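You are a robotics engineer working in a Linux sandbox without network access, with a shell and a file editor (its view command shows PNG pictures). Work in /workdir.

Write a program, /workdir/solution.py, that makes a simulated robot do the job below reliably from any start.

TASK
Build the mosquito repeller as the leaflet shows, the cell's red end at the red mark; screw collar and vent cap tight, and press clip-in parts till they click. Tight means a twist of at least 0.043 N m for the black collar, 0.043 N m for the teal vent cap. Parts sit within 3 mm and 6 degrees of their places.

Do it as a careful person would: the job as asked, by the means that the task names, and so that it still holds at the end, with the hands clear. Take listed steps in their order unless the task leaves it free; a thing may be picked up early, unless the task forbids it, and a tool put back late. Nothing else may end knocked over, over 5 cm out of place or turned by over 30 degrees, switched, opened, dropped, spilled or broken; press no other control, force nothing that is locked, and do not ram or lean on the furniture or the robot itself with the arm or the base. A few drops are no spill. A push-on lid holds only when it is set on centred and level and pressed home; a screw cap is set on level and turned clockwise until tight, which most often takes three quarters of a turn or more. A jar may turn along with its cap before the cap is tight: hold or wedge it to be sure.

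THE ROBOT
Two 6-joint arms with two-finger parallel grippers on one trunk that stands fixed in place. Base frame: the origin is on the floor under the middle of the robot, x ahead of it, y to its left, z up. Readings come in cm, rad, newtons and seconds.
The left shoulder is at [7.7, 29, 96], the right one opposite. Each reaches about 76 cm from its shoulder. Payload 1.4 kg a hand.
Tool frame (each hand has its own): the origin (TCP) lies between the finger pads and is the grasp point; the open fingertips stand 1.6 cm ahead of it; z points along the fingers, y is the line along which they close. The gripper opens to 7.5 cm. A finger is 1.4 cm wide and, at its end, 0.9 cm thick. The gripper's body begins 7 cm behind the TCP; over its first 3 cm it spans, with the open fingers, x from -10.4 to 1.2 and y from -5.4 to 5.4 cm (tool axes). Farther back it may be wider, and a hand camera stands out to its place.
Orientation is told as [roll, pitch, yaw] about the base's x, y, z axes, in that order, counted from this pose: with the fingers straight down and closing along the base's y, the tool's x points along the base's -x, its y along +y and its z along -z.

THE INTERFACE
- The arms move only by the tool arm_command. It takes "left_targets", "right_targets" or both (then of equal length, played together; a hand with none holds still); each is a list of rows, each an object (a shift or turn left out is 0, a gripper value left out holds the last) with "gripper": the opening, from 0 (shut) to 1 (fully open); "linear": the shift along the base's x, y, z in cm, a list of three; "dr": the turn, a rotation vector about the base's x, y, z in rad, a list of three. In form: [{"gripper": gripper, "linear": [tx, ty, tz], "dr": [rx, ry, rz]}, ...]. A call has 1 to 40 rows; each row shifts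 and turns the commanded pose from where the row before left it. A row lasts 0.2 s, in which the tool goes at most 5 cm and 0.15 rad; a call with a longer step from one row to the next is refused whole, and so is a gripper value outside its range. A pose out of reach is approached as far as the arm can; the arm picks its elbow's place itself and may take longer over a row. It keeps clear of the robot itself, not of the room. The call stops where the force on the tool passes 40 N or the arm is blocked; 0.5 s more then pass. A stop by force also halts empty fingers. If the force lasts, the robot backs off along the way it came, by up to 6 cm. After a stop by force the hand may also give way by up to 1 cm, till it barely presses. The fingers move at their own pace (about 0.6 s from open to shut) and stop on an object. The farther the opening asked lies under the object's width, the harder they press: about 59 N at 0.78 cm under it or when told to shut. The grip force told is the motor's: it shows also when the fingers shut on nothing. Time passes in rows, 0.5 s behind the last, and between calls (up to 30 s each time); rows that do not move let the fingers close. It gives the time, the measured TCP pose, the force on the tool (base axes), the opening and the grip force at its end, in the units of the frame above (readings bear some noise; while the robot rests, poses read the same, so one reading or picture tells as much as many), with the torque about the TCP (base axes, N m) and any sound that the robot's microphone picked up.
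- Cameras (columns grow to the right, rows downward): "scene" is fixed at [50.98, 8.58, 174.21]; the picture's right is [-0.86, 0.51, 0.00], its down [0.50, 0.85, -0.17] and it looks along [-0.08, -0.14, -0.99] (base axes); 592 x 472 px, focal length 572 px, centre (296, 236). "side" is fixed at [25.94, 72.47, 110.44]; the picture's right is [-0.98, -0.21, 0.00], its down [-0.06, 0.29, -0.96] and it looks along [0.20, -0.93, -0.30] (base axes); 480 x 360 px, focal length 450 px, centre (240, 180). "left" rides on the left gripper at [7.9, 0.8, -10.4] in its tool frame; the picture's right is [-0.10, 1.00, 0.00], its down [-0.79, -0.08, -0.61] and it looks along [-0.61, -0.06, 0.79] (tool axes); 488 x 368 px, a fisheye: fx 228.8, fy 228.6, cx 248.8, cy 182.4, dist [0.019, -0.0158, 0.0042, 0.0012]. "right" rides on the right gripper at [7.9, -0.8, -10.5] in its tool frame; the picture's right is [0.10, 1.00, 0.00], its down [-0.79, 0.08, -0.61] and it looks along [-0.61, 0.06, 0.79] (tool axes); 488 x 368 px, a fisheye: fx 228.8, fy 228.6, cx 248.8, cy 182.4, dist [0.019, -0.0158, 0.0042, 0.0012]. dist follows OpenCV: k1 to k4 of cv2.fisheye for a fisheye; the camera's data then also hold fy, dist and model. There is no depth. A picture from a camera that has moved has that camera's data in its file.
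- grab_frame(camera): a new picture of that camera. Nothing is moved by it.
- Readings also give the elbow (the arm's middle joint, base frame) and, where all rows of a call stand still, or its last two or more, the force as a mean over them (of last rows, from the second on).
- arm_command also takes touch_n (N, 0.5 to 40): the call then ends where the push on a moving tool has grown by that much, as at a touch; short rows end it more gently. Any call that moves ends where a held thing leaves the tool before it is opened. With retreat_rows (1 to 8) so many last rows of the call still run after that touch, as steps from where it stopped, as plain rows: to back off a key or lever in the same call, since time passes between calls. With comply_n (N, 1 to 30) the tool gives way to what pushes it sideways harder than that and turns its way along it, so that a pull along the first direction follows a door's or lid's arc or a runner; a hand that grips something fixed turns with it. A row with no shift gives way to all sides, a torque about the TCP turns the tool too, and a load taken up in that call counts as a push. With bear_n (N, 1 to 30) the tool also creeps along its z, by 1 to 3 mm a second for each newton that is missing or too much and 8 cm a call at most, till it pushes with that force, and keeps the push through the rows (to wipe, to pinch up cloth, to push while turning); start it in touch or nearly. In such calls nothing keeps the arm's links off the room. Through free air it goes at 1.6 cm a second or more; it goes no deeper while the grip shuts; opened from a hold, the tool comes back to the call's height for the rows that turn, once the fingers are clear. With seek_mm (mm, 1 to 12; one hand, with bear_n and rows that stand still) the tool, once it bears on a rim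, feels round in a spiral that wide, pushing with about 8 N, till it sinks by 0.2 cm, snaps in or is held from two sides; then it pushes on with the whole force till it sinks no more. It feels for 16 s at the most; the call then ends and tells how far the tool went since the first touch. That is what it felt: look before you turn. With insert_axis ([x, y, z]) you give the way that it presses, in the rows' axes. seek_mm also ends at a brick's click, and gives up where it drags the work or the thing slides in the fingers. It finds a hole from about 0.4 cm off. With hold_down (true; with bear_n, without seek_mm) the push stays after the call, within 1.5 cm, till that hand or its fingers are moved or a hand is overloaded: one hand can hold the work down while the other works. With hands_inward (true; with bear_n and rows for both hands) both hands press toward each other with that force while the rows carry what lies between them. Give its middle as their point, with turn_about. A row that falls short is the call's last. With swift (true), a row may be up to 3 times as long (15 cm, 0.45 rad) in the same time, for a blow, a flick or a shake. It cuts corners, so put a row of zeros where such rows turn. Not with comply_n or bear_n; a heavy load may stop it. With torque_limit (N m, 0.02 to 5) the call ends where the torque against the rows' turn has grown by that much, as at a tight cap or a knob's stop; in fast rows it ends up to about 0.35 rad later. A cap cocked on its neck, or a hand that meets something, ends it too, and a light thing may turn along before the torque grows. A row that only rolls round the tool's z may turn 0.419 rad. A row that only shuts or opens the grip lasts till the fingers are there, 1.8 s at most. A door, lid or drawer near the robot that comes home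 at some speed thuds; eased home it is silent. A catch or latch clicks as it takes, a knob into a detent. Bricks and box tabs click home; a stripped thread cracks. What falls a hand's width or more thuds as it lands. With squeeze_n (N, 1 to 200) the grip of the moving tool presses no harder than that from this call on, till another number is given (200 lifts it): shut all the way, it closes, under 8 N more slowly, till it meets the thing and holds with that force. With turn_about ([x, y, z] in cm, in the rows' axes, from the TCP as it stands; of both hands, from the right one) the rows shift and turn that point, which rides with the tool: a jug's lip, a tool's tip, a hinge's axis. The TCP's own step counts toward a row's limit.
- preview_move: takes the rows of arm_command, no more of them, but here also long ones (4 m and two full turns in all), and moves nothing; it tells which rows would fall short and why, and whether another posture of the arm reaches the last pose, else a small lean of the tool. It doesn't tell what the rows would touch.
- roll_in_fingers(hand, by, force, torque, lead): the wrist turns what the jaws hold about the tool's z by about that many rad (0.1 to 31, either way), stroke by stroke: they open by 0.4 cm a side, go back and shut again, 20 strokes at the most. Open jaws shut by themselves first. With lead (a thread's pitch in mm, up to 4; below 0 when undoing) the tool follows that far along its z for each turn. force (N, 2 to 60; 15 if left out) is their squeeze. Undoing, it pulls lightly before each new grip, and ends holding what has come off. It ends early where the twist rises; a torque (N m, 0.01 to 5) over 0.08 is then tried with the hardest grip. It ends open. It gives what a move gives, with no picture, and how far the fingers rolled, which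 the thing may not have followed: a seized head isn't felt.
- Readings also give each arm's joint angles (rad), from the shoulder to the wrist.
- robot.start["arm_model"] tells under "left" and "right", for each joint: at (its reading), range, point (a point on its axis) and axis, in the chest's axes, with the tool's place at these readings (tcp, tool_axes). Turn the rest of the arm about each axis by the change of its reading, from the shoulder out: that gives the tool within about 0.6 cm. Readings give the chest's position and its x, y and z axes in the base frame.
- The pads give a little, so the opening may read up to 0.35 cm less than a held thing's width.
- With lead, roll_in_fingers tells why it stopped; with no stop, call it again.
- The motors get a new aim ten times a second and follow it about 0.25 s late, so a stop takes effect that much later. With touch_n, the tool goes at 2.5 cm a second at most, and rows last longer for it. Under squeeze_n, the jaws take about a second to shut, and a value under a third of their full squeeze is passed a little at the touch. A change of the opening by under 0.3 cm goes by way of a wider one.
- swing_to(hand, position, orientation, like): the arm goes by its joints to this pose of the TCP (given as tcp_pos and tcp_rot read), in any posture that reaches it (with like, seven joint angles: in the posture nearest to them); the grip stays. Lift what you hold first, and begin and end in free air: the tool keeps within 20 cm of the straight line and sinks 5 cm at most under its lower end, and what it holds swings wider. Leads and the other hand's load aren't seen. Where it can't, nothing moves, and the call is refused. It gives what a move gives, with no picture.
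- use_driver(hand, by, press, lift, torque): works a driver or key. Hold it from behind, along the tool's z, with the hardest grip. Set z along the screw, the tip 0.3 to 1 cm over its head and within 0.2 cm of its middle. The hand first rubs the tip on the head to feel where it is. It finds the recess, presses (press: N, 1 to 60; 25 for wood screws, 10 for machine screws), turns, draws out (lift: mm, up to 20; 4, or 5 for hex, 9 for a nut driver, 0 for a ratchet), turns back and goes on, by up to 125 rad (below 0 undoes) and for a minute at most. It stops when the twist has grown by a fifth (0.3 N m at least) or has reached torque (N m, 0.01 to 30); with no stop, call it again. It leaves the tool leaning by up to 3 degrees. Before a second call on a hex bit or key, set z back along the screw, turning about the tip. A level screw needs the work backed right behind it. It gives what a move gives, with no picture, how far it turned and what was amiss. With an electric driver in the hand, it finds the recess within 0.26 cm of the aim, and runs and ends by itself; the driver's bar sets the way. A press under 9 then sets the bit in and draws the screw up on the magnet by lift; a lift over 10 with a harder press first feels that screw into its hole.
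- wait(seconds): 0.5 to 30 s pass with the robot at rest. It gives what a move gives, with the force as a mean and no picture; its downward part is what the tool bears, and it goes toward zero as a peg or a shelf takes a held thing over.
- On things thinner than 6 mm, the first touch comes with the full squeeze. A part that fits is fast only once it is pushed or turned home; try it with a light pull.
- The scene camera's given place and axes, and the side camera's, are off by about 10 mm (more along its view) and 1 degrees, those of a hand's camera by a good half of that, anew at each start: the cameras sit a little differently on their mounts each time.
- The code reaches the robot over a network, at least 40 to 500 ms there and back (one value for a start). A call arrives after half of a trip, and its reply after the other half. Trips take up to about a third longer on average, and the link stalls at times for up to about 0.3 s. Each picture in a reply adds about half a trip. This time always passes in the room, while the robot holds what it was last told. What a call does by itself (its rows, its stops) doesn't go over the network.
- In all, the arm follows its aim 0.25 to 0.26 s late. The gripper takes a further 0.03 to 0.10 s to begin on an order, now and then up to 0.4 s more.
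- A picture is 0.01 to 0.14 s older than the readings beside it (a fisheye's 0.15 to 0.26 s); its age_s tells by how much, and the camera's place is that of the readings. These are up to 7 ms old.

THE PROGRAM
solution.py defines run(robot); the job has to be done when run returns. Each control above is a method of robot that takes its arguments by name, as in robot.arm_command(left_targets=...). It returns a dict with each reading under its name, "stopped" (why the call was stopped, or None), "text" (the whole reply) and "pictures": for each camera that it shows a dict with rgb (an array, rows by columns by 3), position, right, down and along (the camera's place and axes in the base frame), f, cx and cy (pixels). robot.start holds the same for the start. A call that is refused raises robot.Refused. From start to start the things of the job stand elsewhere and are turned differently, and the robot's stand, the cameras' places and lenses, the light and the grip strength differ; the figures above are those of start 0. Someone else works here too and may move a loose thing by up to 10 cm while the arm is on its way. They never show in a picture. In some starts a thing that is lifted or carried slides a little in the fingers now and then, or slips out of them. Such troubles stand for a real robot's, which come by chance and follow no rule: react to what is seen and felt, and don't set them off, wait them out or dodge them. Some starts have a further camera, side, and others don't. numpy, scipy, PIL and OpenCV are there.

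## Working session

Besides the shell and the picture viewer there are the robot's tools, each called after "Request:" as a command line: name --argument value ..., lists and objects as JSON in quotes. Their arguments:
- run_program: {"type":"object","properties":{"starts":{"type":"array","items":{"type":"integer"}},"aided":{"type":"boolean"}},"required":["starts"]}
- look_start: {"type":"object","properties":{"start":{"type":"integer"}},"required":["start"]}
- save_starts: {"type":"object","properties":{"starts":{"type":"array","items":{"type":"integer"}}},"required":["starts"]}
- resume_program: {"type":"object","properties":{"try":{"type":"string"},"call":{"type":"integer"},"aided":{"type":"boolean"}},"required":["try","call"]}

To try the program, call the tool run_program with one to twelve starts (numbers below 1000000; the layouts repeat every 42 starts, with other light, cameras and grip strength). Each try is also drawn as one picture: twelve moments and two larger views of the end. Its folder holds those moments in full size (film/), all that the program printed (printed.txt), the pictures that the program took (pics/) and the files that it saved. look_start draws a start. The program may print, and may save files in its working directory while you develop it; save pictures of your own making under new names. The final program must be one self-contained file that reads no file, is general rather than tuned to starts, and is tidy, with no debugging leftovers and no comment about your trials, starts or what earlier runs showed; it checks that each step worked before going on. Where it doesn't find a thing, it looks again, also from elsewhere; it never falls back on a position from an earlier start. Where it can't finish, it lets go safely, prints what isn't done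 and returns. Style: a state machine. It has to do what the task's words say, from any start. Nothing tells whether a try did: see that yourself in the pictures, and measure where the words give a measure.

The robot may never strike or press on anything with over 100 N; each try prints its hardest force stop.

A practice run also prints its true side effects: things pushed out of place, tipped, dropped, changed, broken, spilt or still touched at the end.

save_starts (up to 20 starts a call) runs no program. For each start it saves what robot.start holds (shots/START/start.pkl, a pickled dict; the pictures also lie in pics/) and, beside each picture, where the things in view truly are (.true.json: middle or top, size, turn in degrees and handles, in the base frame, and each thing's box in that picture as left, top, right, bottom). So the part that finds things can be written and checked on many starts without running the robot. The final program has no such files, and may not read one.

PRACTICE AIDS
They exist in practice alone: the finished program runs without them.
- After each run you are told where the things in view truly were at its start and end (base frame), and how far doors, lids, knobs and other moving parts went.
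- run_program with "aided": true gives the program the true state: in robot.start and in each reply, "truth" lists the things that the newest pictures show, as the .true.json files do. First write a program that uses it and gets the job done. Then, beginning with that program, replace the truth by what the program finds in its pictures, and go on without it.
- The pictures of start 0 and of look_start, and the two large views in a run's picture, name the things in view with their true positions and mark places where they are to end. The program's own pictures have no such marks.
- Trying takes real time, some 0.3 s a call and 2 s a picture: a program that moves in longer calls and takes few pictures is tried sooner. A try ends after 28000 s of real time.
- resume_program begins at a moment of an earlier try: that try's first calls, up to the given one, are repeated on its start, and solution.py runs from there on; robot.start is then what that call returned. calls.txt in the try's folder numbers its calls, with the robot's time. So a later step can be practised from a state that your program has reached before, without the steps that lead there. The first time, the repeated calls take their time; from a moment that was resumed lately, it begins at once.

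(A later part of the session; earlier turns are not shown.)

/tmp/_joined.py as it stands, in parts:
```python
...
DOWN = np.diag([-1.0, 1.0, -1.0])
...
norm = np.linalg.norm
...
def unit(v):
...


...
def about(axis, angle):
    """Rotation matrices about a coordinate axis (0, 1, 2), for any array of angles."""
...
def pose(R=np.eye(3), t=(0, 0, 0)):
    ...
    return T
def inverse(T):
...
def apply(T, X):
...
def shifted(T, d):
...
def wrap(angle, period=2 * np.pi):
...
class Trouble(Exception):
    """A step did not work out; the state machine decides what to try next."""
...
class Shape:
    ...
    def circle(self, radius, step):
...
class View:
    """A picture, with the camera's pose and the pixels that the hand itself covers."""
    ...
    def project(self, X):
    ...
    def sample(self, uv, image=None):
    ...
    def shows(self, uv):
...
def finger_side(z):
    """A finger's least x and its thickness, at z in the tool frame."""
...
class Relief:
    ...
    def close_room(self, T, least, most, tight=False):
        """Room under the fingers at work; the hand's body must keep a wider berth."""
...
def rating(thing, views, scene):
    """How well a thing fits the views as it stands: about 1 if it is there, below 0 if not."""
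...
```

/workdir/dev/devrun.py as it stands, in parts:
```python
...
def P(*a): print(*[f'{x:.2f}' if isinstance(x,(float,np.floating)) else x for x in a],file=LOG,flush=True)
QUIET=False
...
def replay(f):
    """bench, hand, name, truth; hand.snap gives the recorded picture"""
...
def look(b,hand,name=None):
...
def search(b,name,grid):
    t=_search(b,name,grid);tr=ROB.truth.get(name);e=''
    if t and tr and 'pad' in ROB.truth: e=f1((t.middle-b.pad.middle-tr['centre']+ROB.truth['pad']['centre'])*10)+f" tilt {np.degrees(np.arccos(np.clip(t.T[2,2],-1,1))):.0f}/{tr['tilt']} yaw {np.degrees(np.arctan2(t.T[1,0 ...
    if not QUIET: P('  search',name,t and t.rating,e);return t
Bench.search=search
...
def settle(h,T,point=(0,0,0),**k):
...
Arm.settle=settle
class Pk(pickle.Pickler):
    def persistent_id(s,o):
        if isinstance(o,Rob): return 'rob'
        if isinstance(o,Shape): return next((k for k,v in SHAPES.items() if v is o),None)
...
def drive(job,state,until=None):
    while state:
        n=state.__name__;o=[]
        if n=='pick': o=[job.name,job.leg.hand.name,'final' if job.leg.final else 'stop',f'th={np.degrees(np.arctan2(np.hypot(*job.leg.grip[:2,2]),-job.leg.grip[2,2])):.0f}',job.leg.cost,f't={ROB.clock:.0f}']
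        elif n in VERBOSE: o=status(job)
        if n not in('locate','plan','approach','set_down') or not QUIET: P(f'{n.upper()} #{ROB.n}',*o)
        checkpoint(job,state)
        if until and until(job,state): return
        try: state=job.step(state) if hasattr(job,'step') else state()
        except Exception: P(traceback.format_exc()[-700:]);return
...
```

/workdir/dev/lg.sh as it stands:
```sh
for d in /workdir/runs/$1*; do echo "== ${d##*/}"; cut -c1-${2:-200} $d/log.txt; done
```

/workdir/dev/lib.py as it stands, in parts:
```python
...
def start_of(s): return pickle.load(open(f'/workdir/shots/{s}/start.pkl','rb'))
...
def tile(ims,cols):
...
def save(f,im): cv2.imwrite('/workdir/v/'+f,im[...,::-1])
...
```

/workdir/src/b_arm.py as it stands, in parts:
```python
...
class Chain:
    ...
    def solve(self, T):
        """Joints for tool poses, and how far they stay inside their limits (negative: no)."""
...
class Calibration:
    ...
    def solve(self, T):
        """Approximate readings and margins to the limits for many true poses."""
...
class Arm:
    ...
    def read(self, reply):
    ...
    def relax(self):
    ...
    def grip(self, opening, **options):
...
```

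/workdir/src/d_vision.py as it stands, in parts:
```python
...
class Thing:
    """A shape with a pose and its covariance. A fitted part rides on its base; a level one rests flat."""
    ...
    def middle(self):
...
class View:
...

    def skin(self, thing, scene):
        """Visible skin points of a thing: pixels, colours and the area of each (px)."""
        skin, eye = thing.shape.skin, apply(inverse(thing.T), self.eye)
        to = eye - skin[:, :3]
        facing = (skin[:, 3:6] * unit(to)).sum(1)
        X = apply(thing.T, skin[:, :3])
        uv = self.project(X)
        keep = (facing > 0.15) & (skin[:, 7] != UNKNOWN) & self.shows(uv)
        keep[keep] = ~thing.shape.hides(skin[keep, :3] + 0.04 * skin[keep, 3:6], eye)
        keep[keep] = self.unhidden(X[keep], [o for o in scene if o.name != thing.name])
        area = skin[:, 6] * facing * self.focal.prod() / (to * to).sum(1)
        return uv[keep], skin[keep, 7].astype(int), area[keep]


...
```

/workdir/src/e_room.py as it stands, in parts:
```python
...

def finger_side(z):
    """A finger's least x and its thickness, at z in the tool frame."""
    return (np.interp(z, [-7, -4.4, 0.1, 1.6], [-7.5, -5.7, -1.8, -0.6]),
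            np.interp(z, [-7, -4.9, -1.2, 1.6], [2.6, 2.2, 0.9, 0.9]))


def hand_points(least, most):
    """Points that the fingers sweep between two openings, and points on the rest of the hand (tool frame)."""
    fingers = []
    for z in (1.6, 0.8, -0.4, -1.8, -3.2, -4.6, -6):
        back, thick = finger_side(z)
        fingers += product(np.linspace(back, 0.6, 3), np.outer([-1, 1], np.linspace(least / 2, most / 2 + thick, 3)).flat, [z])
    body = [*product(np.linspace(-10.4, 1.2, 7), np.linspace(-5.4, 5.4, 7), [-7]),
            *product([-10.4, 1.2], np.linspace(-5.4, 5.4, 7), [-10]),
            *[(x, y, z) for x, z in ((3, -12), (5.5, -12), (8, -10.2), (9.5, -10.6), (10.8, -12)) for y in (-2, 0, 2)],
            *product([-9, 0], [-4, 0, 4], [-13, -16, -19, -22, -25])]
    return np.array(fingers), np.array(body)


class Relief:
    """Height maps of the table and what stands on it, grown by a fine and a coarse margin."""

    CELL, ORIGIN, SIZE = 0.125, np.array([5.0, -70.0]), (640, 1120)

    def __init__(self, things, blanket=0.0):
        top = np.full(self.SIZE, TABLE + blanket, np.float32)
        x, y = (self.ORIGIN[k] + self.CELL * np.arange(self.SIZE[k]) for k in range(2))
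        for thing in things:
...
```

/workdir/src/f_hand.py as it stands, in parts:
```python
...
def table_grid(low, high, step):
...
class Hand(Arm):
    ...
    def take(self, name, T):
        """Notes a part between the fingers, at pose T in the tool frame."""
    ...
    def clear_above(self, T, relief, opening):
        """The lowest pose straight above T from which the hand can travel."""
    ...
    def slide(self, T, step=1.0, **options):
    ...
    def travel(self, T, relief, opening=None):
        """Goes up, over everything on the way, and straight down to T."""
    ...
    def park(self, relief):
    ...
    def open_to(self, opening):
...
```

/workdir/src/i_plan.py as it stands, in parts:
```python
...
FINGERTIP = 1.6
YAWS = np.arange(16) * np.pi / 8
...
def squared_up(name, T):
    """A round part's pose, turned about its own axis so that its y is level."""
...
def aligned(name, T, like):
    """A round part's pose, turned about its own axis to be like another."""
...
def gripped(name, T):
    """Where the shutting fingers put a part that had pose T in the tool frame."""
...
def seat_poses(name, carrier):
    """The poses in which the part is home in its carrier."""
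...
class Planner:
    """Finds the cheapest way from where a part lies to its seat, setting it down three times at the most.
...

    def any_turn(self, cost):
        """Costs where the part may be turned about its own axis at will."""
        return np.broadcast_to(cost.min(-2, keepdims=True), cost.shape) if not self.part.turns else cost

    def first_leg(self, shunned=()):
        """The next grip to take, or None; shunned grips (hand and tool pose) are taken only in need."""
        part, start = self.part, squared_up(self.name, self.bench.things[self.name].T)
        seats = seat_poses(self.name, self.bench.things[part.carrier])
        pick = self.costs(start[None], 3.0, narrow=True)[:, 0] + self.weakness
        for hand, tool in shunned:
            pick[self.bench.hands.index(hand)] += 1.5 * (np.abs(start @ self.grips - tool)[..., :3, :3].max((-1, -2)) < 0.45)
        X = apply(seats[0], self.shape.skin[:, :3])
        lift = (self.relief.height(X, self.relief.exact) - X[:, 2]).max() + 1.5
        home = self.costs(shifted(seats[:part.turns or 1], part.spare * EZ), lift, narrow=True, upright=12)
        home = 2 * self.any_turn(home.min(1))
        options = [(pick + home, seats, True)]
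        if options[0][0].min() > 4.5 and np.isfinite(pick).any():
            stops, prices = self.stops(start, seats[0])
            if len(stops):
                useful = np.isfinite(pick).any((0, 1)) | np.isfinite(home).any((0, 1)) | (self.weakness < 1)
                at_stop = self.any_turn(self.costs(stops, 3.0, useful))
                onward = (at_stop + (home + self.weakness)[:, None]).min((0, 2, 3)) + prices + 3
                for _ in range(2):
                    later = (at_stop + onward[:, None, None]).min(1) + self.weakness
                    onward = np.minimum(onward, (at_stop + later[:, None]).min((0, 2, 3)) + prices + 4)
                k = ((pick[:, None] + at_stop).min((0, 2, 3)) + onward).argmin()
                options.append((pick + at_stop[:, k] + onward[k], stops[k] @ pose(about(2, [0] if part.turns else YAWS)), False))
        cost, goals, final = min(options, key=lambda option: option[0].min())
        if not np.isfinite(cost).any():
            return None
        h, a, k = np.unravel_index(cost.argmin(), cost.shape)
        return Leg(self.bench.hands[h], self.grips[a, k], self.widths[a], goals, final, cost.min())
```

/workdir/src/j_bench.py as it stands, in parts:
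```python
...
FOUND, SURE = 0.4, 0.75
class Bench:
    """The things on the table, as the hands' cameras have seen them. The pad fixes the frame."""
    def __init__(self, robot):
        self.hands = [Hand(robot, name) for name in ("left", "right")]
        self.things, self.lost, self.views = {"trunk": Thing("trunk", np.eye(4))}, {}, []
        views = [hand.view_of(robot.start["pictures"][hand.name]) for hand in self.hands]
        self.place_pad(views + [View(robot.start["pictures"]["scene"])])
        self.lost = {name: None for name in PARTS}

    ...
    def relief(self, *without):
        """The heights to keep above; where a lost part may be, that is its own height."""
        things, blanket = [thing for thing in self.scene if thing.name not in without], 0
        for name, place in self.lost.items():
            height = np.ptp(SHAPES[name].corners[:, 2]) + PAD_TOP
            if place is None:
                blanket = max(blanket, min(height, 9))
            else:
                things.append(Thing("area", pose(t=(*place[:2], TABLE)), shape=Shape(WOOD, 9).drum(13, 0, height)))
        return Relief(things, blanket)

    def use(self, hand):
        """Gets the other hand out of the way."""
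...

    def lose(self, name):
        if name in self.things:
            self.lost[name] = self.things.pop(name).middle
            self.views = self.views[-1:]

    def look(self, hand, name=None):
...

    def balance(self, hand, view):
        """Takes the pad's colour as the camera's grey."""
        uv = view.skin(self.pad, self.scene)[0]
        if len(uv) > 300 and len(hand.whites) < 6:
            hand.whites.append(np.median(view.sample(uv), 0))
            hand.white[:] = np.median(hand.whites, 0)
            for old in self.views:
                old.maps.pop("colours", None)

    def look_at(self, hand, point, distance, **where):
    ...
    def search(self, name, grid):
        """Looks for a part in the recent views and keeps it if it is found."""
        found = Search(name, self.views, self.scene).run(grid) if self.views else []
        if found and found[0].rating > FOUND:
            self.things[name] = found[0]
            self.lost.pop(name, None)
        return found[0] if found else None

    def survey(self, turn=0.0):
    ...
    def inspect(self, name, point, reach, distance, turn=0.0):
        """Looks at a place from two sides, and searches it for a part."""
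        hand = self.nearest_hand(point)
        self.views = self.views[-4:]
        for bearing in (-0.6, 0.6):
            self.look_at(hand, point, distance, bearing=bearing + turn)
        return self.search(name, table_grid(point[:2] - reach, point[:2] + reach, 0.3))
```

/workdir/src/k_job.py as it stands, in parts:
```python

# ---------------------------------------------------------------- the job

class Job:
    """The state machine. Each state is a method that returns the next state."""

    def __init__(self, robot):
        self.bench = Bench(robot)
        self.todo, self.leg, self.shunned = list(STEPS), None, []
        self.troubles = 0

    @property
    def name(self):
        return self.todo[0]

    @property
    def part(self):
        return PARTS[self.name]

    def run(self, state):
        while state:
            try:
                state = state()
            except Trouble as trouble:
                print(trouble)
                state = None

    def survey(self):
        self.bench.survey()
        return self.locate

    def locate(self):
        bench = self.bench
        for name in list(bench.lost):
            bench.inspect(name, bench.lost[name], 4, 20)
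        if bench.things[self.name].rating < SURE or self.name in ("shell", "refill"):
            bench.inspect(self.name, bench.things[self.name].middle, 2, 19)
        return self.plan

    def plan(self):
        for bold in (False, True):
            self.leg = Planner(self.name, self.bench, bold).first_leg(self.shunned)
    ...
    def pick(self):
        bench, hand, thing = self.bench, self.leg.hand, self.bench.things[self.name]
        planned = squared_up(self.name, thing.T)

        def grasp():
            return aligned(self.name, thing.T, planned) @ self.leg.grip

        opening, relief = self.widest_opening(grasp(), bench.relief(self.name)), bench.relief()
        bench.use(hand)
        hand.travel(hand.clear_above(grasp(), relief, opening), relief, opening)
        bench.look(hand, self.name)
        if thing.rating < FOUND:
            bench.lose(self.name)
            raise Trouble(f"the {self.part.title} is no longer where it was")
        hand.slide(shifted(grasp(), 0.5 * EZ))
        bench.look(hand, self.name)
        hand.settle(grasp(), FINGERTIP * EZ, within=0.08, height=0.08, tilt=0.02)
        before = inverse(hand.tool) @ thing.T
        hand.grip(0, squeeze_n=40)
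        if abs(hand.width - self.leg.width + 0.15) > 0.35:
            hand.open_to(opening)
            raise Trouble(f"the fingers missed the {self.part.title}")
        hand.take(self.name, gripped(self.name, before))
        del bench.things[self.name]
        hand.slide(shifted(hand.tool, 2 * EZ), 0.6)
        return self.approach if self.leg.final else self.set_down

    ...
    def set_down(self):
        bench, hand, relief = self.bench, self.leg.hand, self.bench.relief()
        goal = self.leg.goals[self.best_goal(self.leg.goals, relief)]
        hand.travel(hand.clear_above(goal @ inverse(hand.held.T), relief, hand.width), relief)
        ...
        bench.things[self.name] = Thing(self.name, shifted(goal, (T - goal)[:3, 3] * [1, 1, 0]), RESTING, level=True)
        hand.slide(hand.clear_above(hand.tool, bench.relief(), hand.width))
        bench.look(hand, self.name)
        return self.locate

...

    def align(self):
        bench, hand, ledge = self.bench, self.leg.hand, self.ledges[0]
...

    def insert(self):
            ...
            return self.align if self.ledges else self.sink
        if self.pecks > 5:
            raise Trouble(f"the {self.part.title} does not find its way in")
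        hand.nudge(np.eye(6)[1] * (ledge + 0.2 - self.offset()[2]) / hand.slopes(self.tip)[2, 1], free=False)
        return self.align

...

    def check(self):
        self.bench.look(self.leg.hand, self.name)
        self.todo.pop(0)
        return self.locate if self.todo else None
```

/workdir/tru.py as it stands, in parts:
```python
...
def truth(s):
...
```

```bash
cd /workdir; sh dev/lg.sh 020
```

```text
== 020_start20
SURVEY #0
PICK #26 cell right stop th=90 5.24 t=55
PICK #49 cell left final th=90 1.71 t=119
ALIGN #63 [5.1 -6.5 24.7] r1.1/0.9 2.51 -0.74 z3.7-6.3 t91 y-1
INSERT #77 [0.3 -0.1 10.1] r1.1/1.0 2.28 0.01 z2.3-4.9 t90 y1
ALIGN #83 [-1.7 1.9 9.1] r1.1/0.9 2.14 0.18 z1.9-4.6 t89 y1
INSERT #94 [0.4 -0.3 10.2] r1.1/0.9 2.28 0.01 z2.3-4.8 t90 y1
  routine 20s the left tool went since the first touch: [0.07, 0.0, 0.0]
SINK #101 [0.3 0.1 3.2] r1.2/0.8 2.34 -0.12 z1.4-4.0 t89 y1
RELEASE #102 [0.1 0.7 2.9] r1.2/0.8 2.34 -0.12 z1.4-4.0 t89 y1
CHECK #105 2.25 -0.08 z1.1-3.7 t90 y0
PICK #107 cover right stop th=0 4.40 t=245
PICK #126 cover left final th=0 0.62 t=286
Traceback (most recent call last):
  File "/workdir/dev/devrun.py", line 108, in drive
    try: state=job.step(state) if hasattr(job,'step') else state()
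                                                           ~~~~~^^
  File "/tmp/_joined.py", line 1701, in pick
    raise Trouble(f"the fingers missed the {self.part.title}")
lib.Trouble: the fingers missed the cell cover

== 020_start36
SURVEY #0
PICK #26 cell right stop th=90 4.95 t=52
PICK #48 cell left final th=90 1.51 t=100
ALIGN #62 [7.4 -2.0 24.1] r1.2/1.0 1.97 -0.73 z3.5-6.3 t92 y-3
INSERT #77 [0.8 -0.0 10.4] r1.2/0.8 2.12 -0.12 z2.1-4.8 t91 y-1
SINK #82 [-1.2 0.4 4.1] r1.2/0.9 2.21 -0.01 z1.5-4.1 t90 y0
RELEASE #83 [-1.4 0.4 3.6] r1.2/0.9 2.21 -0.01 z1.5-4.1 t90 y0
CHECK #86 2.21 -0.01 z1.1-3.7 t90 y0
PICK #88 cover right stop th=0 5.23 t=174
PICK #109 cover left final th=0 1.62 t=213
ALIGN #122 [-0.4 -4.2 29.3] r1.2/1.2 1.80 0.06 z5.0-7.0 t1 y-179
INSERT #129 [0.9 -0.3 6.5] r1.1/1.1 2.21 -0.01 z2.7-4.7 t1 y-179
ALIGN #135 [-1.4 0.4 6.0] r1.1/1.1 2.20 0.09 z2.5-4.5 t1 y-179
INSERT #144 [0.4 -0.5 6.5] r1.2/1.1 2.11 -0.02 z2.7-4.7 t1 y-179
   !! stopped in row 2 (left hand): it sank and bears again, or is held from two sides heard: snap
  routine 16s the left tool went since the first touch: [0.21, 0.01, -0.54]
RELEASE #151 [-0.4 -1.2 -0.4] r1.1/1.1 2.20 0.09 z1.9-3.8 t0 y-180
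CHECK #154 2.20 0.09 z1.9-3.8 t0 y-180
PICK #156 lens right stop th=0 4.66 t=303
PICK #180 lens left final th=0 1.13 t=348
ALIGN #197 [1.5 -4.3 28.0] r1.2/0.9 5.26 1.87 z4.6-6.3 t1 y88
INSERT #205 [1.6 -0.3 8.4] r1.1/0.8 5.76 1.91 z2.7-4.3 t1 y89
   !!  heard: snap
RELEASE #208 [-1.3 -0.0 -0.5] r1.1/0.8 5.75 2.01 z1.8-3.4 t1 y89
CHECK #211 5.75 2.01 z1.8-3.4 t0 y89
PICK #213 button left final th=0 1.13 t=414
Traceback (most recent call last):
  File "/workdir/dev/devrun.py", line 108, in drive
    try: state=job.step(state) if hasattr(job,'step') else state()
                                                           ~~~~~^^
  File "/tmp/_joined.py", line 1701, in pick
    raise Trouble(f"the fingers missed the {self.part.title}")
lib.Trouble: the fingers missed the button cap
```

View /workdir/runs/020_start36/film.png

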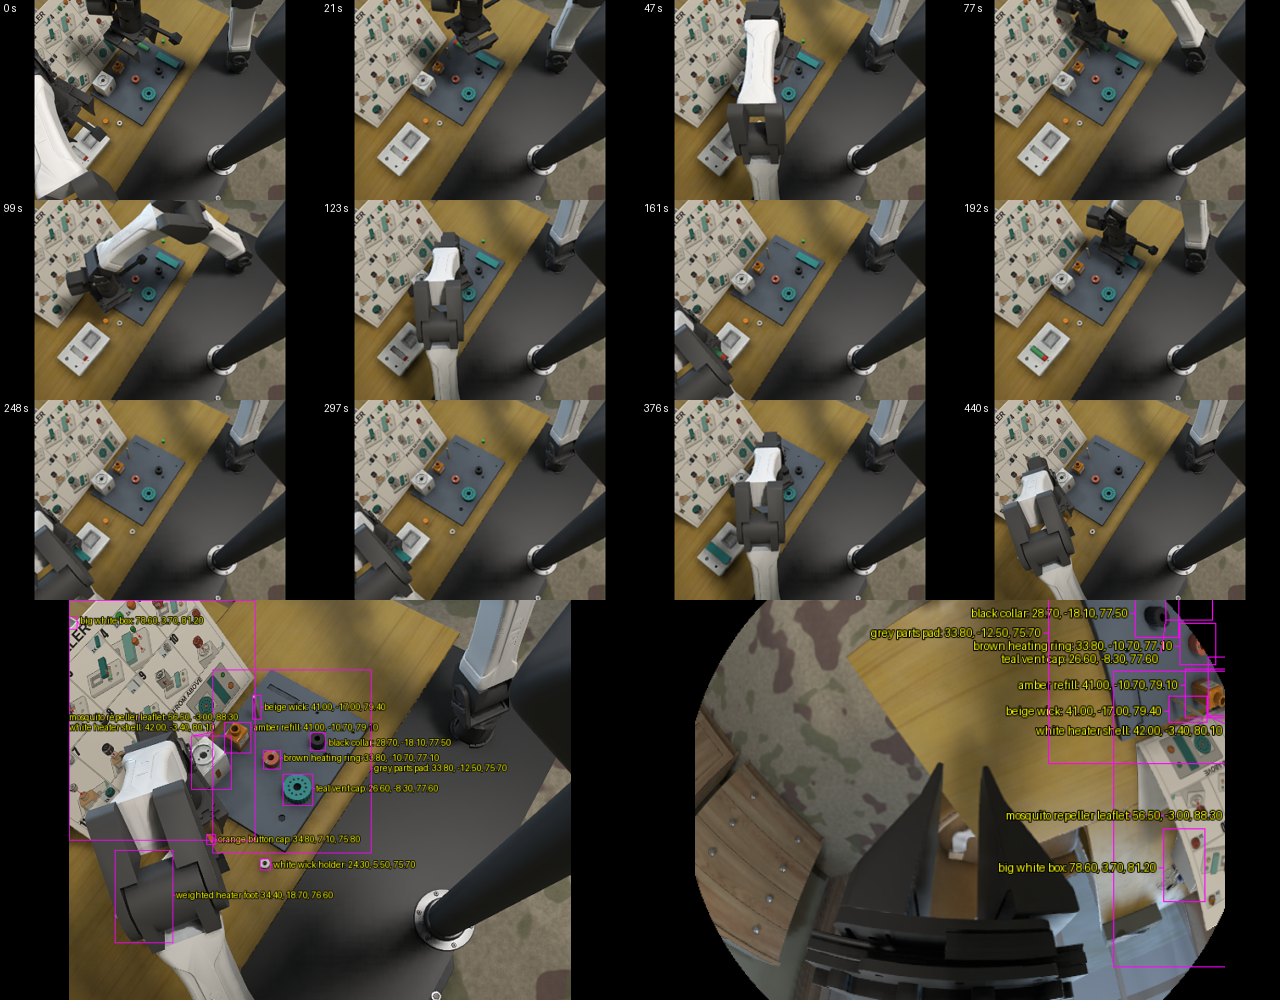

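```bash
cd /workdir; ls runs/020_start36/film runs/020_start36/K* | tr '\n' ' ' | sed 's#runs/020_start36/##g'; cat > dev/t18.py <<'E'
import devrun as D,glob,sys
from devrun import *
last={}
for f in sorted(glob.glob(f'/workdir/runs/{sys.argv[1]}/K*.pkl')):
    b,hand,name,tr=replay(f)
    for k,t in tr.items():
        c=np.array(t['centre'])
        if k in last and norm(c-last[k])>.15 and k!=name and not(hand.held and hand.held.name==k): print(f[-8:-4],hand.name,name,'moved',k,last[k],c)
        last[k]=c
E
cd dev; python3 t18.py 020_start36; python3 t18.py 020_start20
```

```text
K0004.pkl K0007.pkl K0010.pkl K0013.pkl K0017.pkl K0020.pkl K0023.pkl K0026.pkl K0030.pkl K0033.pkl K0040.pkl K0048.pkl K0052.pkl K0055.pkl K0062.pkl K0065.pkl K0070.pkl K0076.pkl K0082.pkl K0088.pkl K0092.pkl K0095.pkl K0101.pkl K0109.pkl K0113.pkl K0116.pkl K0122.pkl K0125.pkl K0129.pkl K0134.pkl K0137.pkl K0144.pkl K0149.pkl K0156.pkl K0160.pkl K0163.pkl K0172.pkl K0180.pkl K0184.pkl K0187.pkl K0197.pkl K0200.pkl K0205.pkl K0213.pkl K0216.pkl K0219.pkl  film: 00_0s.png 01_21s.png 02_47s.png 03_77s.png 04_99s.png 05_123s.png 06_161s.png 07_192s.png 08_248s.png 09_297s.png 10_376s.png 11_440s.png 0048 right cell moved shell [41.  -2.7 80.1] [41.7 -2.9 80.1]
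0113 left cover moved holder [29.7  5.3 75.7] [24.3  5.5 75.7]
0180 right lens moved shell [41.7 -2.9 80.1] [42.  -3.1 80.1]
0130 left cover moved cap [38.3 -2.7 77.6] [36.1 -4.8 77.6]
```

```bash
cd /workdir; python3 - <<'E'
import cv2,glob
a=[cv2.imread(f'runs/020_start36/film/{f}') for f in('00_0s.png','07_192s.png','04_99s.png','11_440s.png')]
print(a[0].shape)
c=[a[0][0:200,150:420],a[1][0:200,180:450],a[2][100:300,50:320],a[3][140:340,0:270]]
c=[cv2.resize(cv2.convertScaleAbs(x,alpha=1.9),None,fx=1.9,fy=1.9,interpolation=cv2.INTER_CUBIC) for x in c]
cv2.imwrite('v/a.png',cv2.vconcat([cv2.hconcat(c[:2]),cv2.hconcat(c[2:])]))
E
ls shots/*/pics/*side*.png | wc -l
```

```text
(400, 640, 3)
48
```

View /workdir/v/a.png

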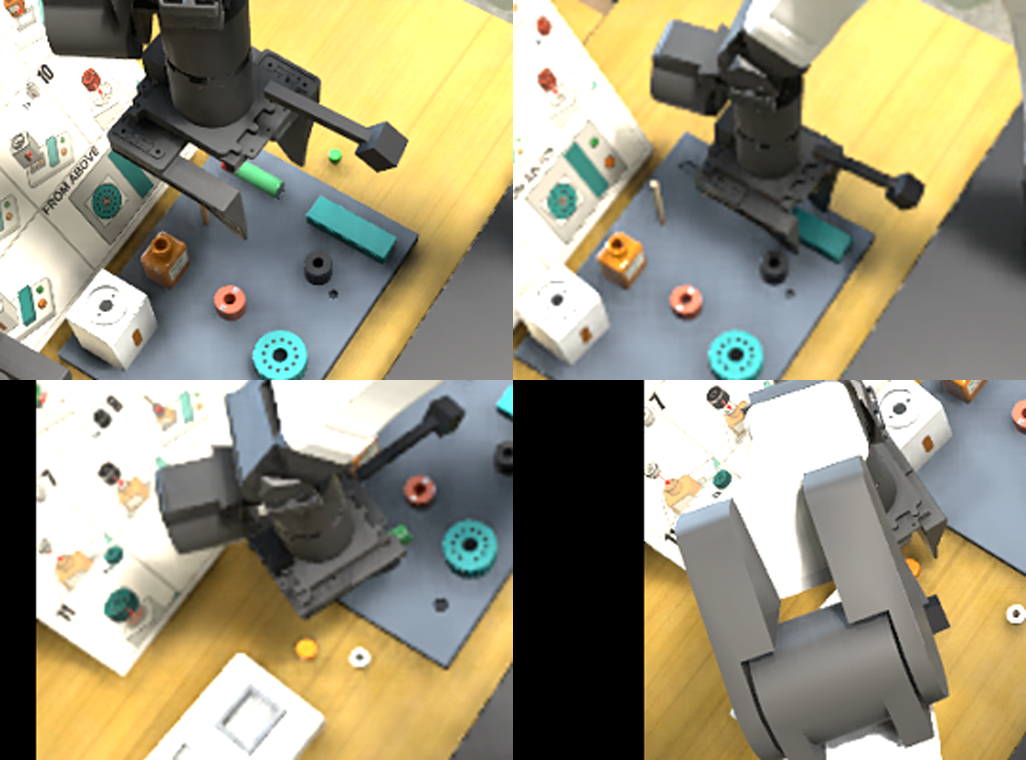

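```bash
cd /workdir/dev; cat > t19.py <<'E'
from lib import *
import glob
out=[]
L=[]
for s in range(48):
    st=start_of(s)
    if 'side' not in st['pictures']: continue
    v=View(st['pictures']['side'])
    for n in('left','right'):
        T=pose(Rotation.from_euler('xyz',st[n+'_tcp_rot']).as_matrix()@DOWN,st[n+'_tcp_pos']);X=apply(T,[[-4,0,-5],[-11,0,-12],[3,0,3]]);d=X[0]-v.eye
        if v.shows(v.project(X)).all() and d@v.T[:3,2]>0: L.append((norm(d)/v.focal[0]*450+60*(1-abs(unit(d)@T[:3,1])),s,n,v,T))
L.sort(key=lambda l:l[0])
for c,s,n,v,T in L[:2]:
    side=np.sign((v.eye-T[:3,3])@T[:3,1]);x,z=np.meshgrid(np.arange(-15,5,.04),np.arange(-15,5,.04))
    im=v.sample(v.project(apply(T,np.stack([x,0*x+side*4.3,z],-1))));im=(255*np.clip(im/200,0,1)**.6).astype(np.uint8)
    for g in range(-14,5,2): k=int((g+15)/.04);im[k,::4]=im[::4,k]=(255,0,0) if g==0 else (0,0,255)
    for zz in np.arange(-7,1.7,.3): cv2.circle(im,(int((finger_side(zz)[0]+15)/.04),int((zz+15)/.04)),2,(0,255,0),-1)
    out.append(im);print(s,n,c,apply(inverse(T),v.eye))
save('a.png',tile(out,2))
E
python3 t19.py
```

```text
26 right 42.52394557707974 [-11.19 -44.84  -9.27]
46 left 51.01072527043863 [ 3.74 50.73 -8.88]
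```

View /workdir/v/a.png

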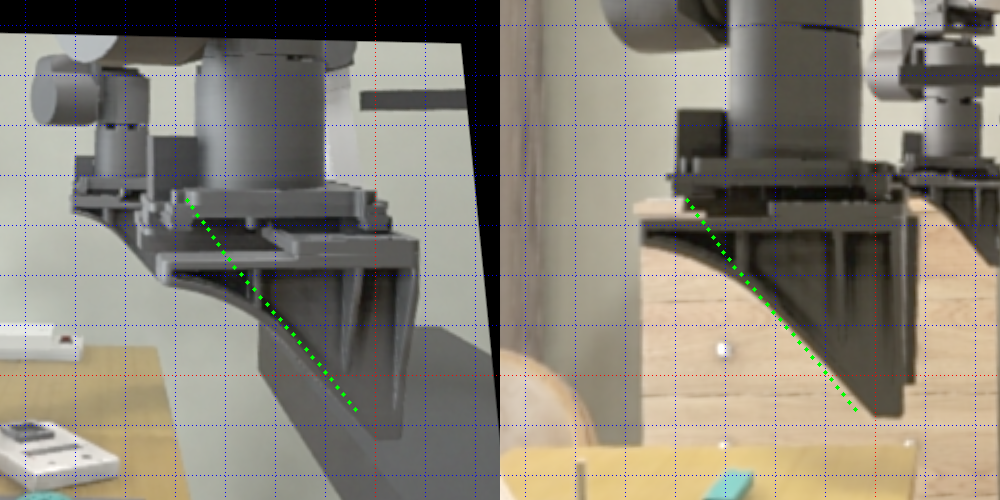

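```bash
cd /workdir; python3 - <<'E'
p='src/e_room.py';s=open(p).read()
a=s.index('def finger_side');b=s.index('class Relief')
s=s[:a]+'''def finger_side(z):
    """A finger's least x and its thickness, at z in the tool frame."""
    return (np.interp(z, [-5.2, -4.6, -3.7, -2.5, 0.1, 1.6], [-10, -8, -6, -4.5, -1.8, -0.6]),
            np.interp(z, [-7, -4.9, -1.2, 1.6], [2.6, 2.2, 0.9, 0.9]))


def hand_points(least, most):
    """Points that the fingers' ends sweep between two openings, and points on the rest of the hand (tool frame)."""
    def level(z, xs, ys):
        back, thick = finger_side(z)
        return product(np.linspace(back, 0.6, xs), np.outer([-1, 1], np.linspace(least / 2, most / 2 + thick, ys)).flat, [z])

    ends = [point for z, xs in ((1.6, 3), (0.8, 3), (-0.4, 3), (-1.6, 4), (-2.7, 5)) for point in level(z, xs, 3)]
    rest = [*(point for z in (-3.7, -4.5, -5.2) for point in level(z, 4, 2)),
            *product(np.linspace(-10.4, 1.2, 6), np.linspace(-5.4, 5.4, 6), [-7]),
            *product([-10.4, 1.2], np.linspace(-5.4, 5.4, 5), [-10]),
            *[(x, y, z) for x, z in ((3, -10.6), (5.5, -10.6), (8, -10.2), (10.3, -10.6)) for y in (-2, 0, 2)],
            *product([-9, 0], [-4, 0, 4], [-13, -16, -19, -22, -25])]
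    return np.array(ends), np.array(rest)


'''+s[b:]
open(p,'w').write(s)
E
python3 dev/sheet.py 020_start20:120,126,130,133
```

```text
(no output)
```

View /workdir/v/a.png

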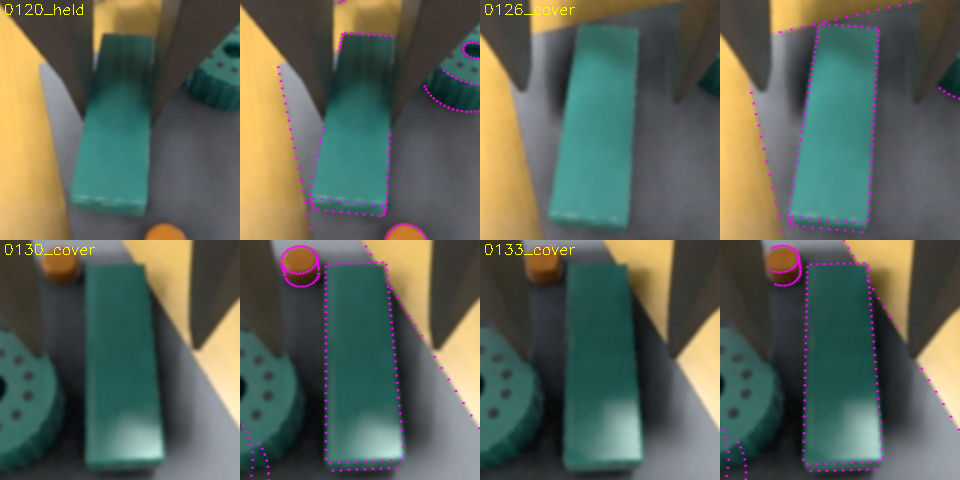

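```bash
cd /workdir
python3 - <<'E'
p='src/k_job.py'
s='''

# ---------------------------------------------------------------- the job

MOST_TROUBLES = 10
SQUEEZE = 40


class Job:
    """The state machine. Each state is a method that returns the next state."""

    def __init__(self, robot):
        self.bench = Bench(robot)
        self.todo, self.troubles, self.shunned = list(STEPS), 0, []
        self.leg, self.turn, self.ledges, self.pecks = None, 0, [], 0

    def run(self):
        state = self.survey
        while state:
            state = self.step(state)

    def step(self, state):
        try:
            return state()
        except Trouble as trouble:
            print(trouble)
            self.troubles += 1
            if state == self.finish:
                return None
            return self.recover if self.troubles < MOST_TROUBLES else self.finish

    @property
    def name(self):
        return self.todo[0]

    @property
    def part(self):
        return PARTS[self.name]

    @property
    def hand(self):
        return self.leg.hand

    @property
    def tip(self):
        """The point of the held part that has to find its way in (tool frame)."""
        return self.hand.held.middle if self.name == "cell" else self.hand.held.T[:3, 3]

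    @property
    def clicked(self):
        return "snap" in self.hand.heard or "click" in self.hand.heard

    def over_seat(self, height):
        """The tool pose that holds the part this far above its seat."""
        seat = seat_poses(self.name, self.bench.things[self.part.carrier])[self.turn]
        return shifted(seat, height * EZ) @ inverse(self.hand.held.T)

    def offset(self):
        return apply(self.hand.tool, self.tip) - apply(self.over_seat(0), self.tip)

    def widest_opening(self, T, relief):
        openings = np.minimum(self.leg.width + np.array([2.4, 1.6, 1.1, 0.7, 0.5]), Arm.OPEN)
        return next((opening for opening in openings if relief.close_room(T, self.leg.width, opening + 0.3) > 0), openings[-1])

    def best_goal(self, goals, relief):
        """Which of some equivalent poses suits the part as it is held."""
        tools = goals @ inverse(self.hand.held.T)
        joints, reach = self.hand.cal.solve(tools)
        reach = np.minimum(reach, self.hand.cal.solve(shifted(tools, 3 * EZ))[1])
        room = relief.close_room(tools, self.leg.width, self.leg.width + 1.0)
        cost = 10 * np.maximum(0.3 - reach, 0) + 100 * (reach < 0.02) + 5 * np.maximum(0.2 - room, 0) + 4 * tools[:, 2, 1] ** 2
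        return np.argmin(cost + 0.3 * np.abs(joints[:, 5]))

    def hover(self, T, opening=None, name=None):
        """Goes above a tool pose and makes sure that everything around it is still in its place."""
        relief = self.bench.relief()
        self.bench.use(self.hand)
        self.hand.travel(self.hand.clear_above(T, relief, opening or self.hand.width), relief, opening)
        self.bench.check_around(self.bench.look(self.hand, name), T[:3, 3], name)

    def withdraw(self, hand):
        hand.slide(hand.clear_above(hand.tool, self.bench.relief(), hand.width))

    # States: finding and picking up.

    def survey(self):
        self.bench.survey()
        return self.locate

    def locate(self):
        bench = self.bench
        bench.find_lost(0.3 * self.troubles)
        for name in ("foot", self.name):
            if name in bench.lost:
                raise Trouble(f"the {PARTS[name].title} is nowhere to be seen")
        if self.leg and self.hand.held:
            return self.approach if self.leg.final else self.put_aside
        bench.inspect(self.name, bench.things[self.name].middle, 2, 19, 0.3 * self.troubles)
        return self.locate if self.name in bench.lost else self.plan

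    def plan(self):
        for bold in (False, True):
            leg = Planner(self.name, self.bench, bold).first_leg(self.shunned)
            if leg:
                self.leg = leg
                return self.pick
        raise Trouble(f"no grip takes the {self.part.title} to its place")

    def pick(self):
        bench, hand, thing = self.bench, self.hand, self.bench.things[self.name]
        planned, hand.heard = squared_up(self.name, thing.T), ""

        def grasp():
            return aligned(self.name, thing.T, planned) @ self.leg.grip

        opening = self.widest_opening(grasp(), bench.relief(self.name))
        self.hover(grasp(), opening, self.name)
        self.shunned.append((hand, grasp()))
        hand.slide(shifted(grasp(), 0.5 * EZ))
        bench.look(hand, self.name)
        hand.settle(grasp(), FINGERTIP * EZ, within=0.08, height=0.08, tilt=0.02)
        before = inverse(hand.tool) @ thing.T
        hand.grip(0, squeeze_n=SQUEEZE)
        if abs(hand.width - self.leg.width + 0.12) > 0.25:
            hand.open_to(opening)
            raise Trouble(f"the fingers missed the {self.part.title}")
        hand.take(self.name, gripped(self.name, before))
        del bench.things[self.name]
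        self.shunned.pop()
        hand.slide(shifted(hand.tool, 2 * EZ), 0.6)
        return self.approach if self.leg.final else self.set_down

    def put_aside(self):
        """Picks a free spot for the held part, so that it can be gripped anew."""
        planner = Planner(self.name, self.bench)
        stops = planner.stops(self.hand.tool, self.hand.tool)[0]
        self.leg.goals, self.leg.final = (stops[:, None] @ planner.turns()).reshape(-1, 4, 4), False
        return self.set_down

    def set_down(self):
        bench, hand, relief = self.bench, self.hand, self.bench.relief()
        goal = self.leg.goals[self.best_goal(self.leg.goals, relief)]
        self.hover(goal @ inverse(hand.held.T))
        tool = goal @ inverse(hand.held.T)
        hand.slide(shifted(tool, 0.4 * EZ))
        hand.settle(shifted(tool, 0.15 * EZ), FINGERTIP * EZ, within=0.3, height=0.08, tilt=0.02, tries=3)
        hand.dip(0.35, FINGERTIP * EZ)
        hand.relax()
        T = hand.tool @ hand.held.T
        hand.open_to(self.widest_opening(hand.tool, relief))
        bench.things[self.name] = Thing(self.name, shifted(goal, (T - goal)[:3, 3] * [1, 1, 0]), RESTING, level=True)
        self.withdraw(hand)
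        return self.locate

    # States: fitting.

    def approach(self):
        seats = seat_poses(self.name, self.bench.things[self.part.carrier])
        self.turn = self.best_goal(shifted(seats, self.part.spare * EZ), self.bench.relief())
        self.hover(self.over_seat(0), name=self.part.carrier)
        self.ledges, self.pecks, self.hand.heard = list(self.part.ledges), 0, ""
        return self.align

'''
old=open(p).read()
a=old.index('    def align(self)');b=old.index('    def check(self)')
body=old[a:b].replace('self.leg.hand','self.hand').replace("        hand.slide(hand.clear_above(hand.tool, bench.relief(), hand.width))\n","        self.withdraw(hand)\n")
body=body.replace('''        if self.pecks > 5:
''','''        if self.pecks > 5:
            self.leg.final = self.name == "wick"
''')
s+=body+'''    def check(self):
        self.bench.look(self.hand, self.name)
        self.todo, self.troubles, self.shunned = self.todo[1:], 0, []
        return self.locate if self.todo else self.finish

    # States: when something went wrong, and at the end.

    def recover(self):
        for hand in self.bench.hands:
            if hand.held and hand.width < self.leg.width - 0.45:
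                self.bench.lost[self.name] = apply(hand.tool, hand.held.middle)
                hand.open_to(3)
            elif hand.held and self.leg.final and self.clicked:
                return self.release
            self.withdraw(hand)
        return self.locate

    def finish(self):
        if self.todo:
            print("Not done:", ", ".join(PARTS[name].title for name in self.todo))
        for hand in self.bench.hands:
            hand.park(self.bench.relief())


def run(robot):
    Job(robot).run()
'''
open(p,'w').write(s)

p='src/i_plan.py';s=open(p).read()
s=s.replace('''    def any_turn(self''','''    def turns(self):
        return pose(about(2, [0] if self.part.turns else YAWS))

    def any_turn(self''').replace("stops[k] @ pose(about(2, [0] if part.turns else YAWS))","stops[k] @ self.turns()")
open(p,'w').write(s)

p='src/j_bench.py';s=open(p).read()
s=s.replace('''        if name in self.things:
            self.lost[name] = self.things.pop(name).middle
            self.views = self.views[-1:]
''','''        self.lost[name] = self.things.pop(name).middle
''')
s=s.replace('''        things, blanket = [thing for thing in self.scene if thing.name not in without], 0
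        for name, place in self.lost.items():
            height = np.ptp(SHAPES[name].corners[:, 2]) + PAD_TOP
''','''        things, blanket = [thing for thing in self.scene if thing.name not in without], 0
        for name, place in self.lost.items():
            height = np.ptp(SHAPES[name].corners[:, 2]) + PAD_TOP
''')
s=s.replace('''    def balance(self''','''    def check_around(self, view, point, needed=None):
        """Gives up the places of loose parts near a point that the view does not confirm."""
        strays = {needed} if needed and self.things[needed].rating < FOUND and not self.things[needed].base else set()
        for thing in self.scene:
            if thing.name in PARTS and not thing.base and norm(thing.middle[:2] - point[:2]) < 20:
                shown = view.skin(thing, self.scene)[2].sum()
                if shown > max(40, 0.4 * view.skin(thing, [], masked=False)[2].sum()) and rating(thing, [view], self.scene) < 0.1:
                    strays.add(thing.name)
        for name in strays:
            self.lose(name)
        if strays:
            self.views = [view]
            raise Trouble("no longer in its place: " + ", ".join(PARTS[name].title for name in strays))

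    def balance(self''')
s=s.replace('''        if found and found[0].rating > FOUND:
            self.things[name] = found[0]
            self.lost.pop(name, None)
        return''','''        if found and found[0].rating > FOUND:
            self.place(found[0])
        elif name in self.things:
            self.lose(name)
        return''')
s=s.replace('''    def lose(self''','''    def place(self, found):
        """Notes where a part is; what is fitted to it goes along."""
        self.lost.pop(found.name, None)
        for thing in self.scene:
            if thing.base and thing.base.name == found.name:
                thing.base = found
        self.things[found.name] = found

    def lose(self''')
s=s.replace('''        self.views = self.views[-4:]
        for bearing in (-0.6, 0.6):
            self.look_at(hand, point, distance, bearing=bearing + turn)
        return self.search(name, table_grid(point[:2] - reach, point[:2] + reach, 0.3))
''','''        self.views = []
        for bearing, slant in ((-0.6, 0.45), (0.6, 0.7)):
            self.look_at(hand, point, distance, bearing=bearing + wrap(turn, 1.5), slant=slant)
        return self.search(name, table_grid(point[:2] - reach, point[:2] + reach, 0.3))

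    def find_lost(self, turn):
        """Looks for lost parts around where they were, and failing that all over the table."""
        for name, place in list(self.lost.items()):
            if place is not None:
                self.inspect(name, place, 13, 27, turn)
        if self.lost:
            self.survey(wrap(turn + 0.3, 1.2))
''')
open(p,'w').write(s)
p='src/d_vision.py';s=open(p).read()
s=s.replace("def skin(self, thing, scene):","def skin(self, thing, scene, masked=True):").replace("(skin[:, 7] != UNKNOWN) & self.shows(uv)","(skin[:, 7] != UNKNOWN) & (self.shows(uv) | (not masked))")
open(p,'w').write(s)
p='dev/devrun.py';s=open(p).read()
s=s.replace("class Pk(","lib.print=P\nclass Pk(").replace("if n not in('locate','plan','approach','set_down') or not QUIET","if n not in('locate','plan','approach','set_down','align','sink','release') or not QUIET")
s=s.replace("    if not QUIET: P('  search'","    if not QUIET or not t or t.rating<.6 or bad: P('  search'").replace("tr=ROB.truth.get(name);e=''","tr=ROB.truth.get(name);e='';bad=False")
s=s.replace("    if not QUIET or not t or","    if e: bad=norm(t.middle-b.pad.middle-tr['centre']+ROB.truth['pad']['centre'])>.3 or abs(np.degrees(np.arccos(np.clip(t.T[2,2],-1,1)))-tr['tilt'])>8 or (PARTS[name].turns and abs(wrap(np.degrees(np.arctan2(t.T[1,0],t.T[0,0]))-tr['yaw'],360/PARTS[name].turns))>6 and tr['tilt']<30)\n    if not QUIET or not t or")
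open(p,'w').write(s)
E
grep -n "def status" -A8 dev/devrun.py | head -12
```

```text
96:def status(job):
97-    h=job.leg.hand;o=[]
98-    if h.held and job.leg.final and hasattr(job,'turn'):
99-        try: o+=[f1(job.offset()*10),'r%.1f/%.1f'%(job.bench.things[job.part.carrier].rating,h.held.rating)]
100-        except Exception: pass
101-    return o+[true_rel(job.name)[10+len(job.name):]]
102-def drive(job,state,until=None):
103-    while state:
104-        n=state.__name__;o=[]
```

Request:
run_program --starts '[36,20]' --aided true

```text
start 36: the program ran to its end; ended at 2752 s after 1334 calls; force stops 0; side effects: none; picture: runs/021_start36/film.png
truly, at the start (base frame, cm): weighted heater foot middle [34.4, 18.7, 76.6], turned 85.0 degrees; green heater cell middle [39.8, -23.5, 77.1], turned -90.0 degrees; amber refill middle [41.0, -10.7, 79.1], turned -90.0 degrees; beige wick middle [41.0, -17.0, 79.4], turned -90.0 degrees; teal cell cover middle [28.3, -23.5, 76.8], turned -90.0 degrees; white wick holder middle [29.7, 5.3, 75.7], turned -21.0 degrees; black collar middle [28.7, -18.1, 77.5], turned 62.0 degrees; white heater shell middle [41.0, -2.7, 80.1], turned -90.0 degrees; brown heating ring middle [33.8, -10.7, 77.1], turned -90.0 degrees; teal vent cap middle [26.6, -8.3, 77.6], turned -64.0 degrees; orange button cap middle [34.1, 7.3, 75.8], turned -165.0 degrees; green lamp lens middle [34.3, -30.2, 75.8], turned -73.0 degrees; grey parts pad middle [33.8, -12.5, 75.7], turned -90.0 degrees; mosquito repeller leaflet middle [56.5, -3.0, 88.3], turned -90.0 degrees
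truly, at the end (base frame, cm): weighted heater foot middle [34.1, 18.3, 76.6], turned 89.0 degrees; green heater cell middle [34.1, 20.5, 77.4], turned 89.0 degrees; amber refill middle [24.8, 7.5, 76.5], turned -100.0 degrees; beige wick middle [26.4, 17.9, 76.7], turned -149.0 degrees; teal cell cover middle [34.1, 20.5, 77.9], turned -91.0 degrees; white wick holder middle [27.6, 7.0, 76.5], turned -100.0 degrees; black collar middle [27.9, 7.0, 76.5], turned 80.0 degrees; white heater shell middle [36.8, 6.6, 78.7], turned 60.0 degrees; brown heating ring middle [40.1, 4.9, 77.8], turned 60.0 degrees; teal vent cap middle [40.9, 4.5, 77.6], turned -58.0 degrees; orange button cap middle [36.2, 24.0, 77.6], turned 122.0 degrees; green lamp lens middle [32.2, 24.1, 77.6], turned -173.0 degrees; grey parts pad middle [33.8, -12.5, 75.7], turned -90.0 degrees

start 20: the program ran to its end; ended at 2639 s after 1201 calls; force stops 0; side effects: none; picture: runs/021_start20/film.png
truly, at the start (base frame, cm): weighted heater foot middle [34.3, 14.5, 76.6], turned 23.0 degrees; green heater cell middle [44.8, -23.5, 77.1], turned -90.0 degrees; amber refill middle [46.0, -10.7, 79.1], turned -90.0 degrees; beige wick middle [46.0, -17.0, 79.4], turned -90.0 degrees; teal cell cover middle [38.5, -32.7, 75.9], turned 165.0 degrees; white wick holder middle [47.8, 5.1, 75.7], turned 43.0 degrees; black collar middle [28.3, -21.4, 77.5], turned -146.0 degrees; white heater shell middle [46.0, -2.7, 80.1], turned -90.0 degrees; brown heating ring middle [38.8, -10.7, 77.1], turned -90.0 degrees; teal vent cap middle [38.3, -2.7, 77.6], turned -90.0 degrees; orange button cap middle [31.3, -10.7, 76.6], turned -90.0 degrees; green lamp lens middle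 [47.2, -33.2, 75.8], turned -80.0 degrees; grey parts pad middle [38.8, -12.5, 75.7], turned -90.0 degrees; mosquito repeller leaflet middle [61.5, -3.0, 88.3], turned -90.0 degrees
truly, at the end (base frame, cm): weighted heater foot middle [34.3, 14.5, 76.6], turned 23.0 degrees; green heater cell middle [36.4, 15.4, 77.4], turned 23.0 degrees; amber refill middle [33.2, 8.8, 79.4], turned 44.0 degrees; beige wick middle [34.5, 7.5, 78.7], turned -116.0 degrees; teal cell cover middle [36.4, 15.4, 77.8], turned 23.0 degrees; white wick holder middle [35.4, 6.6, 78.2], turned 160.0 degrees; black collar middle [35.4, 6.6, 78.3], turned -96.0 degrees; white heater shell middle [36.2, 7.1, 79.1], turned 55.0 degrees; brown heating ring middle [39.3, 5.2, 78.0], turned -125.0 degrees; teal vent cap middle [40.1, 4.7, 77.7], turned -116.0 degrees; orange button cap middle [40.4, 14.9, 77.6], turned -130.0 degrees; green lamp lens middle [38.9, 18.6, 77.6], turned -25.0 degrees; grey parts pad middle [38.8, -12.5, 75.7], turned -90.0 degrees
```

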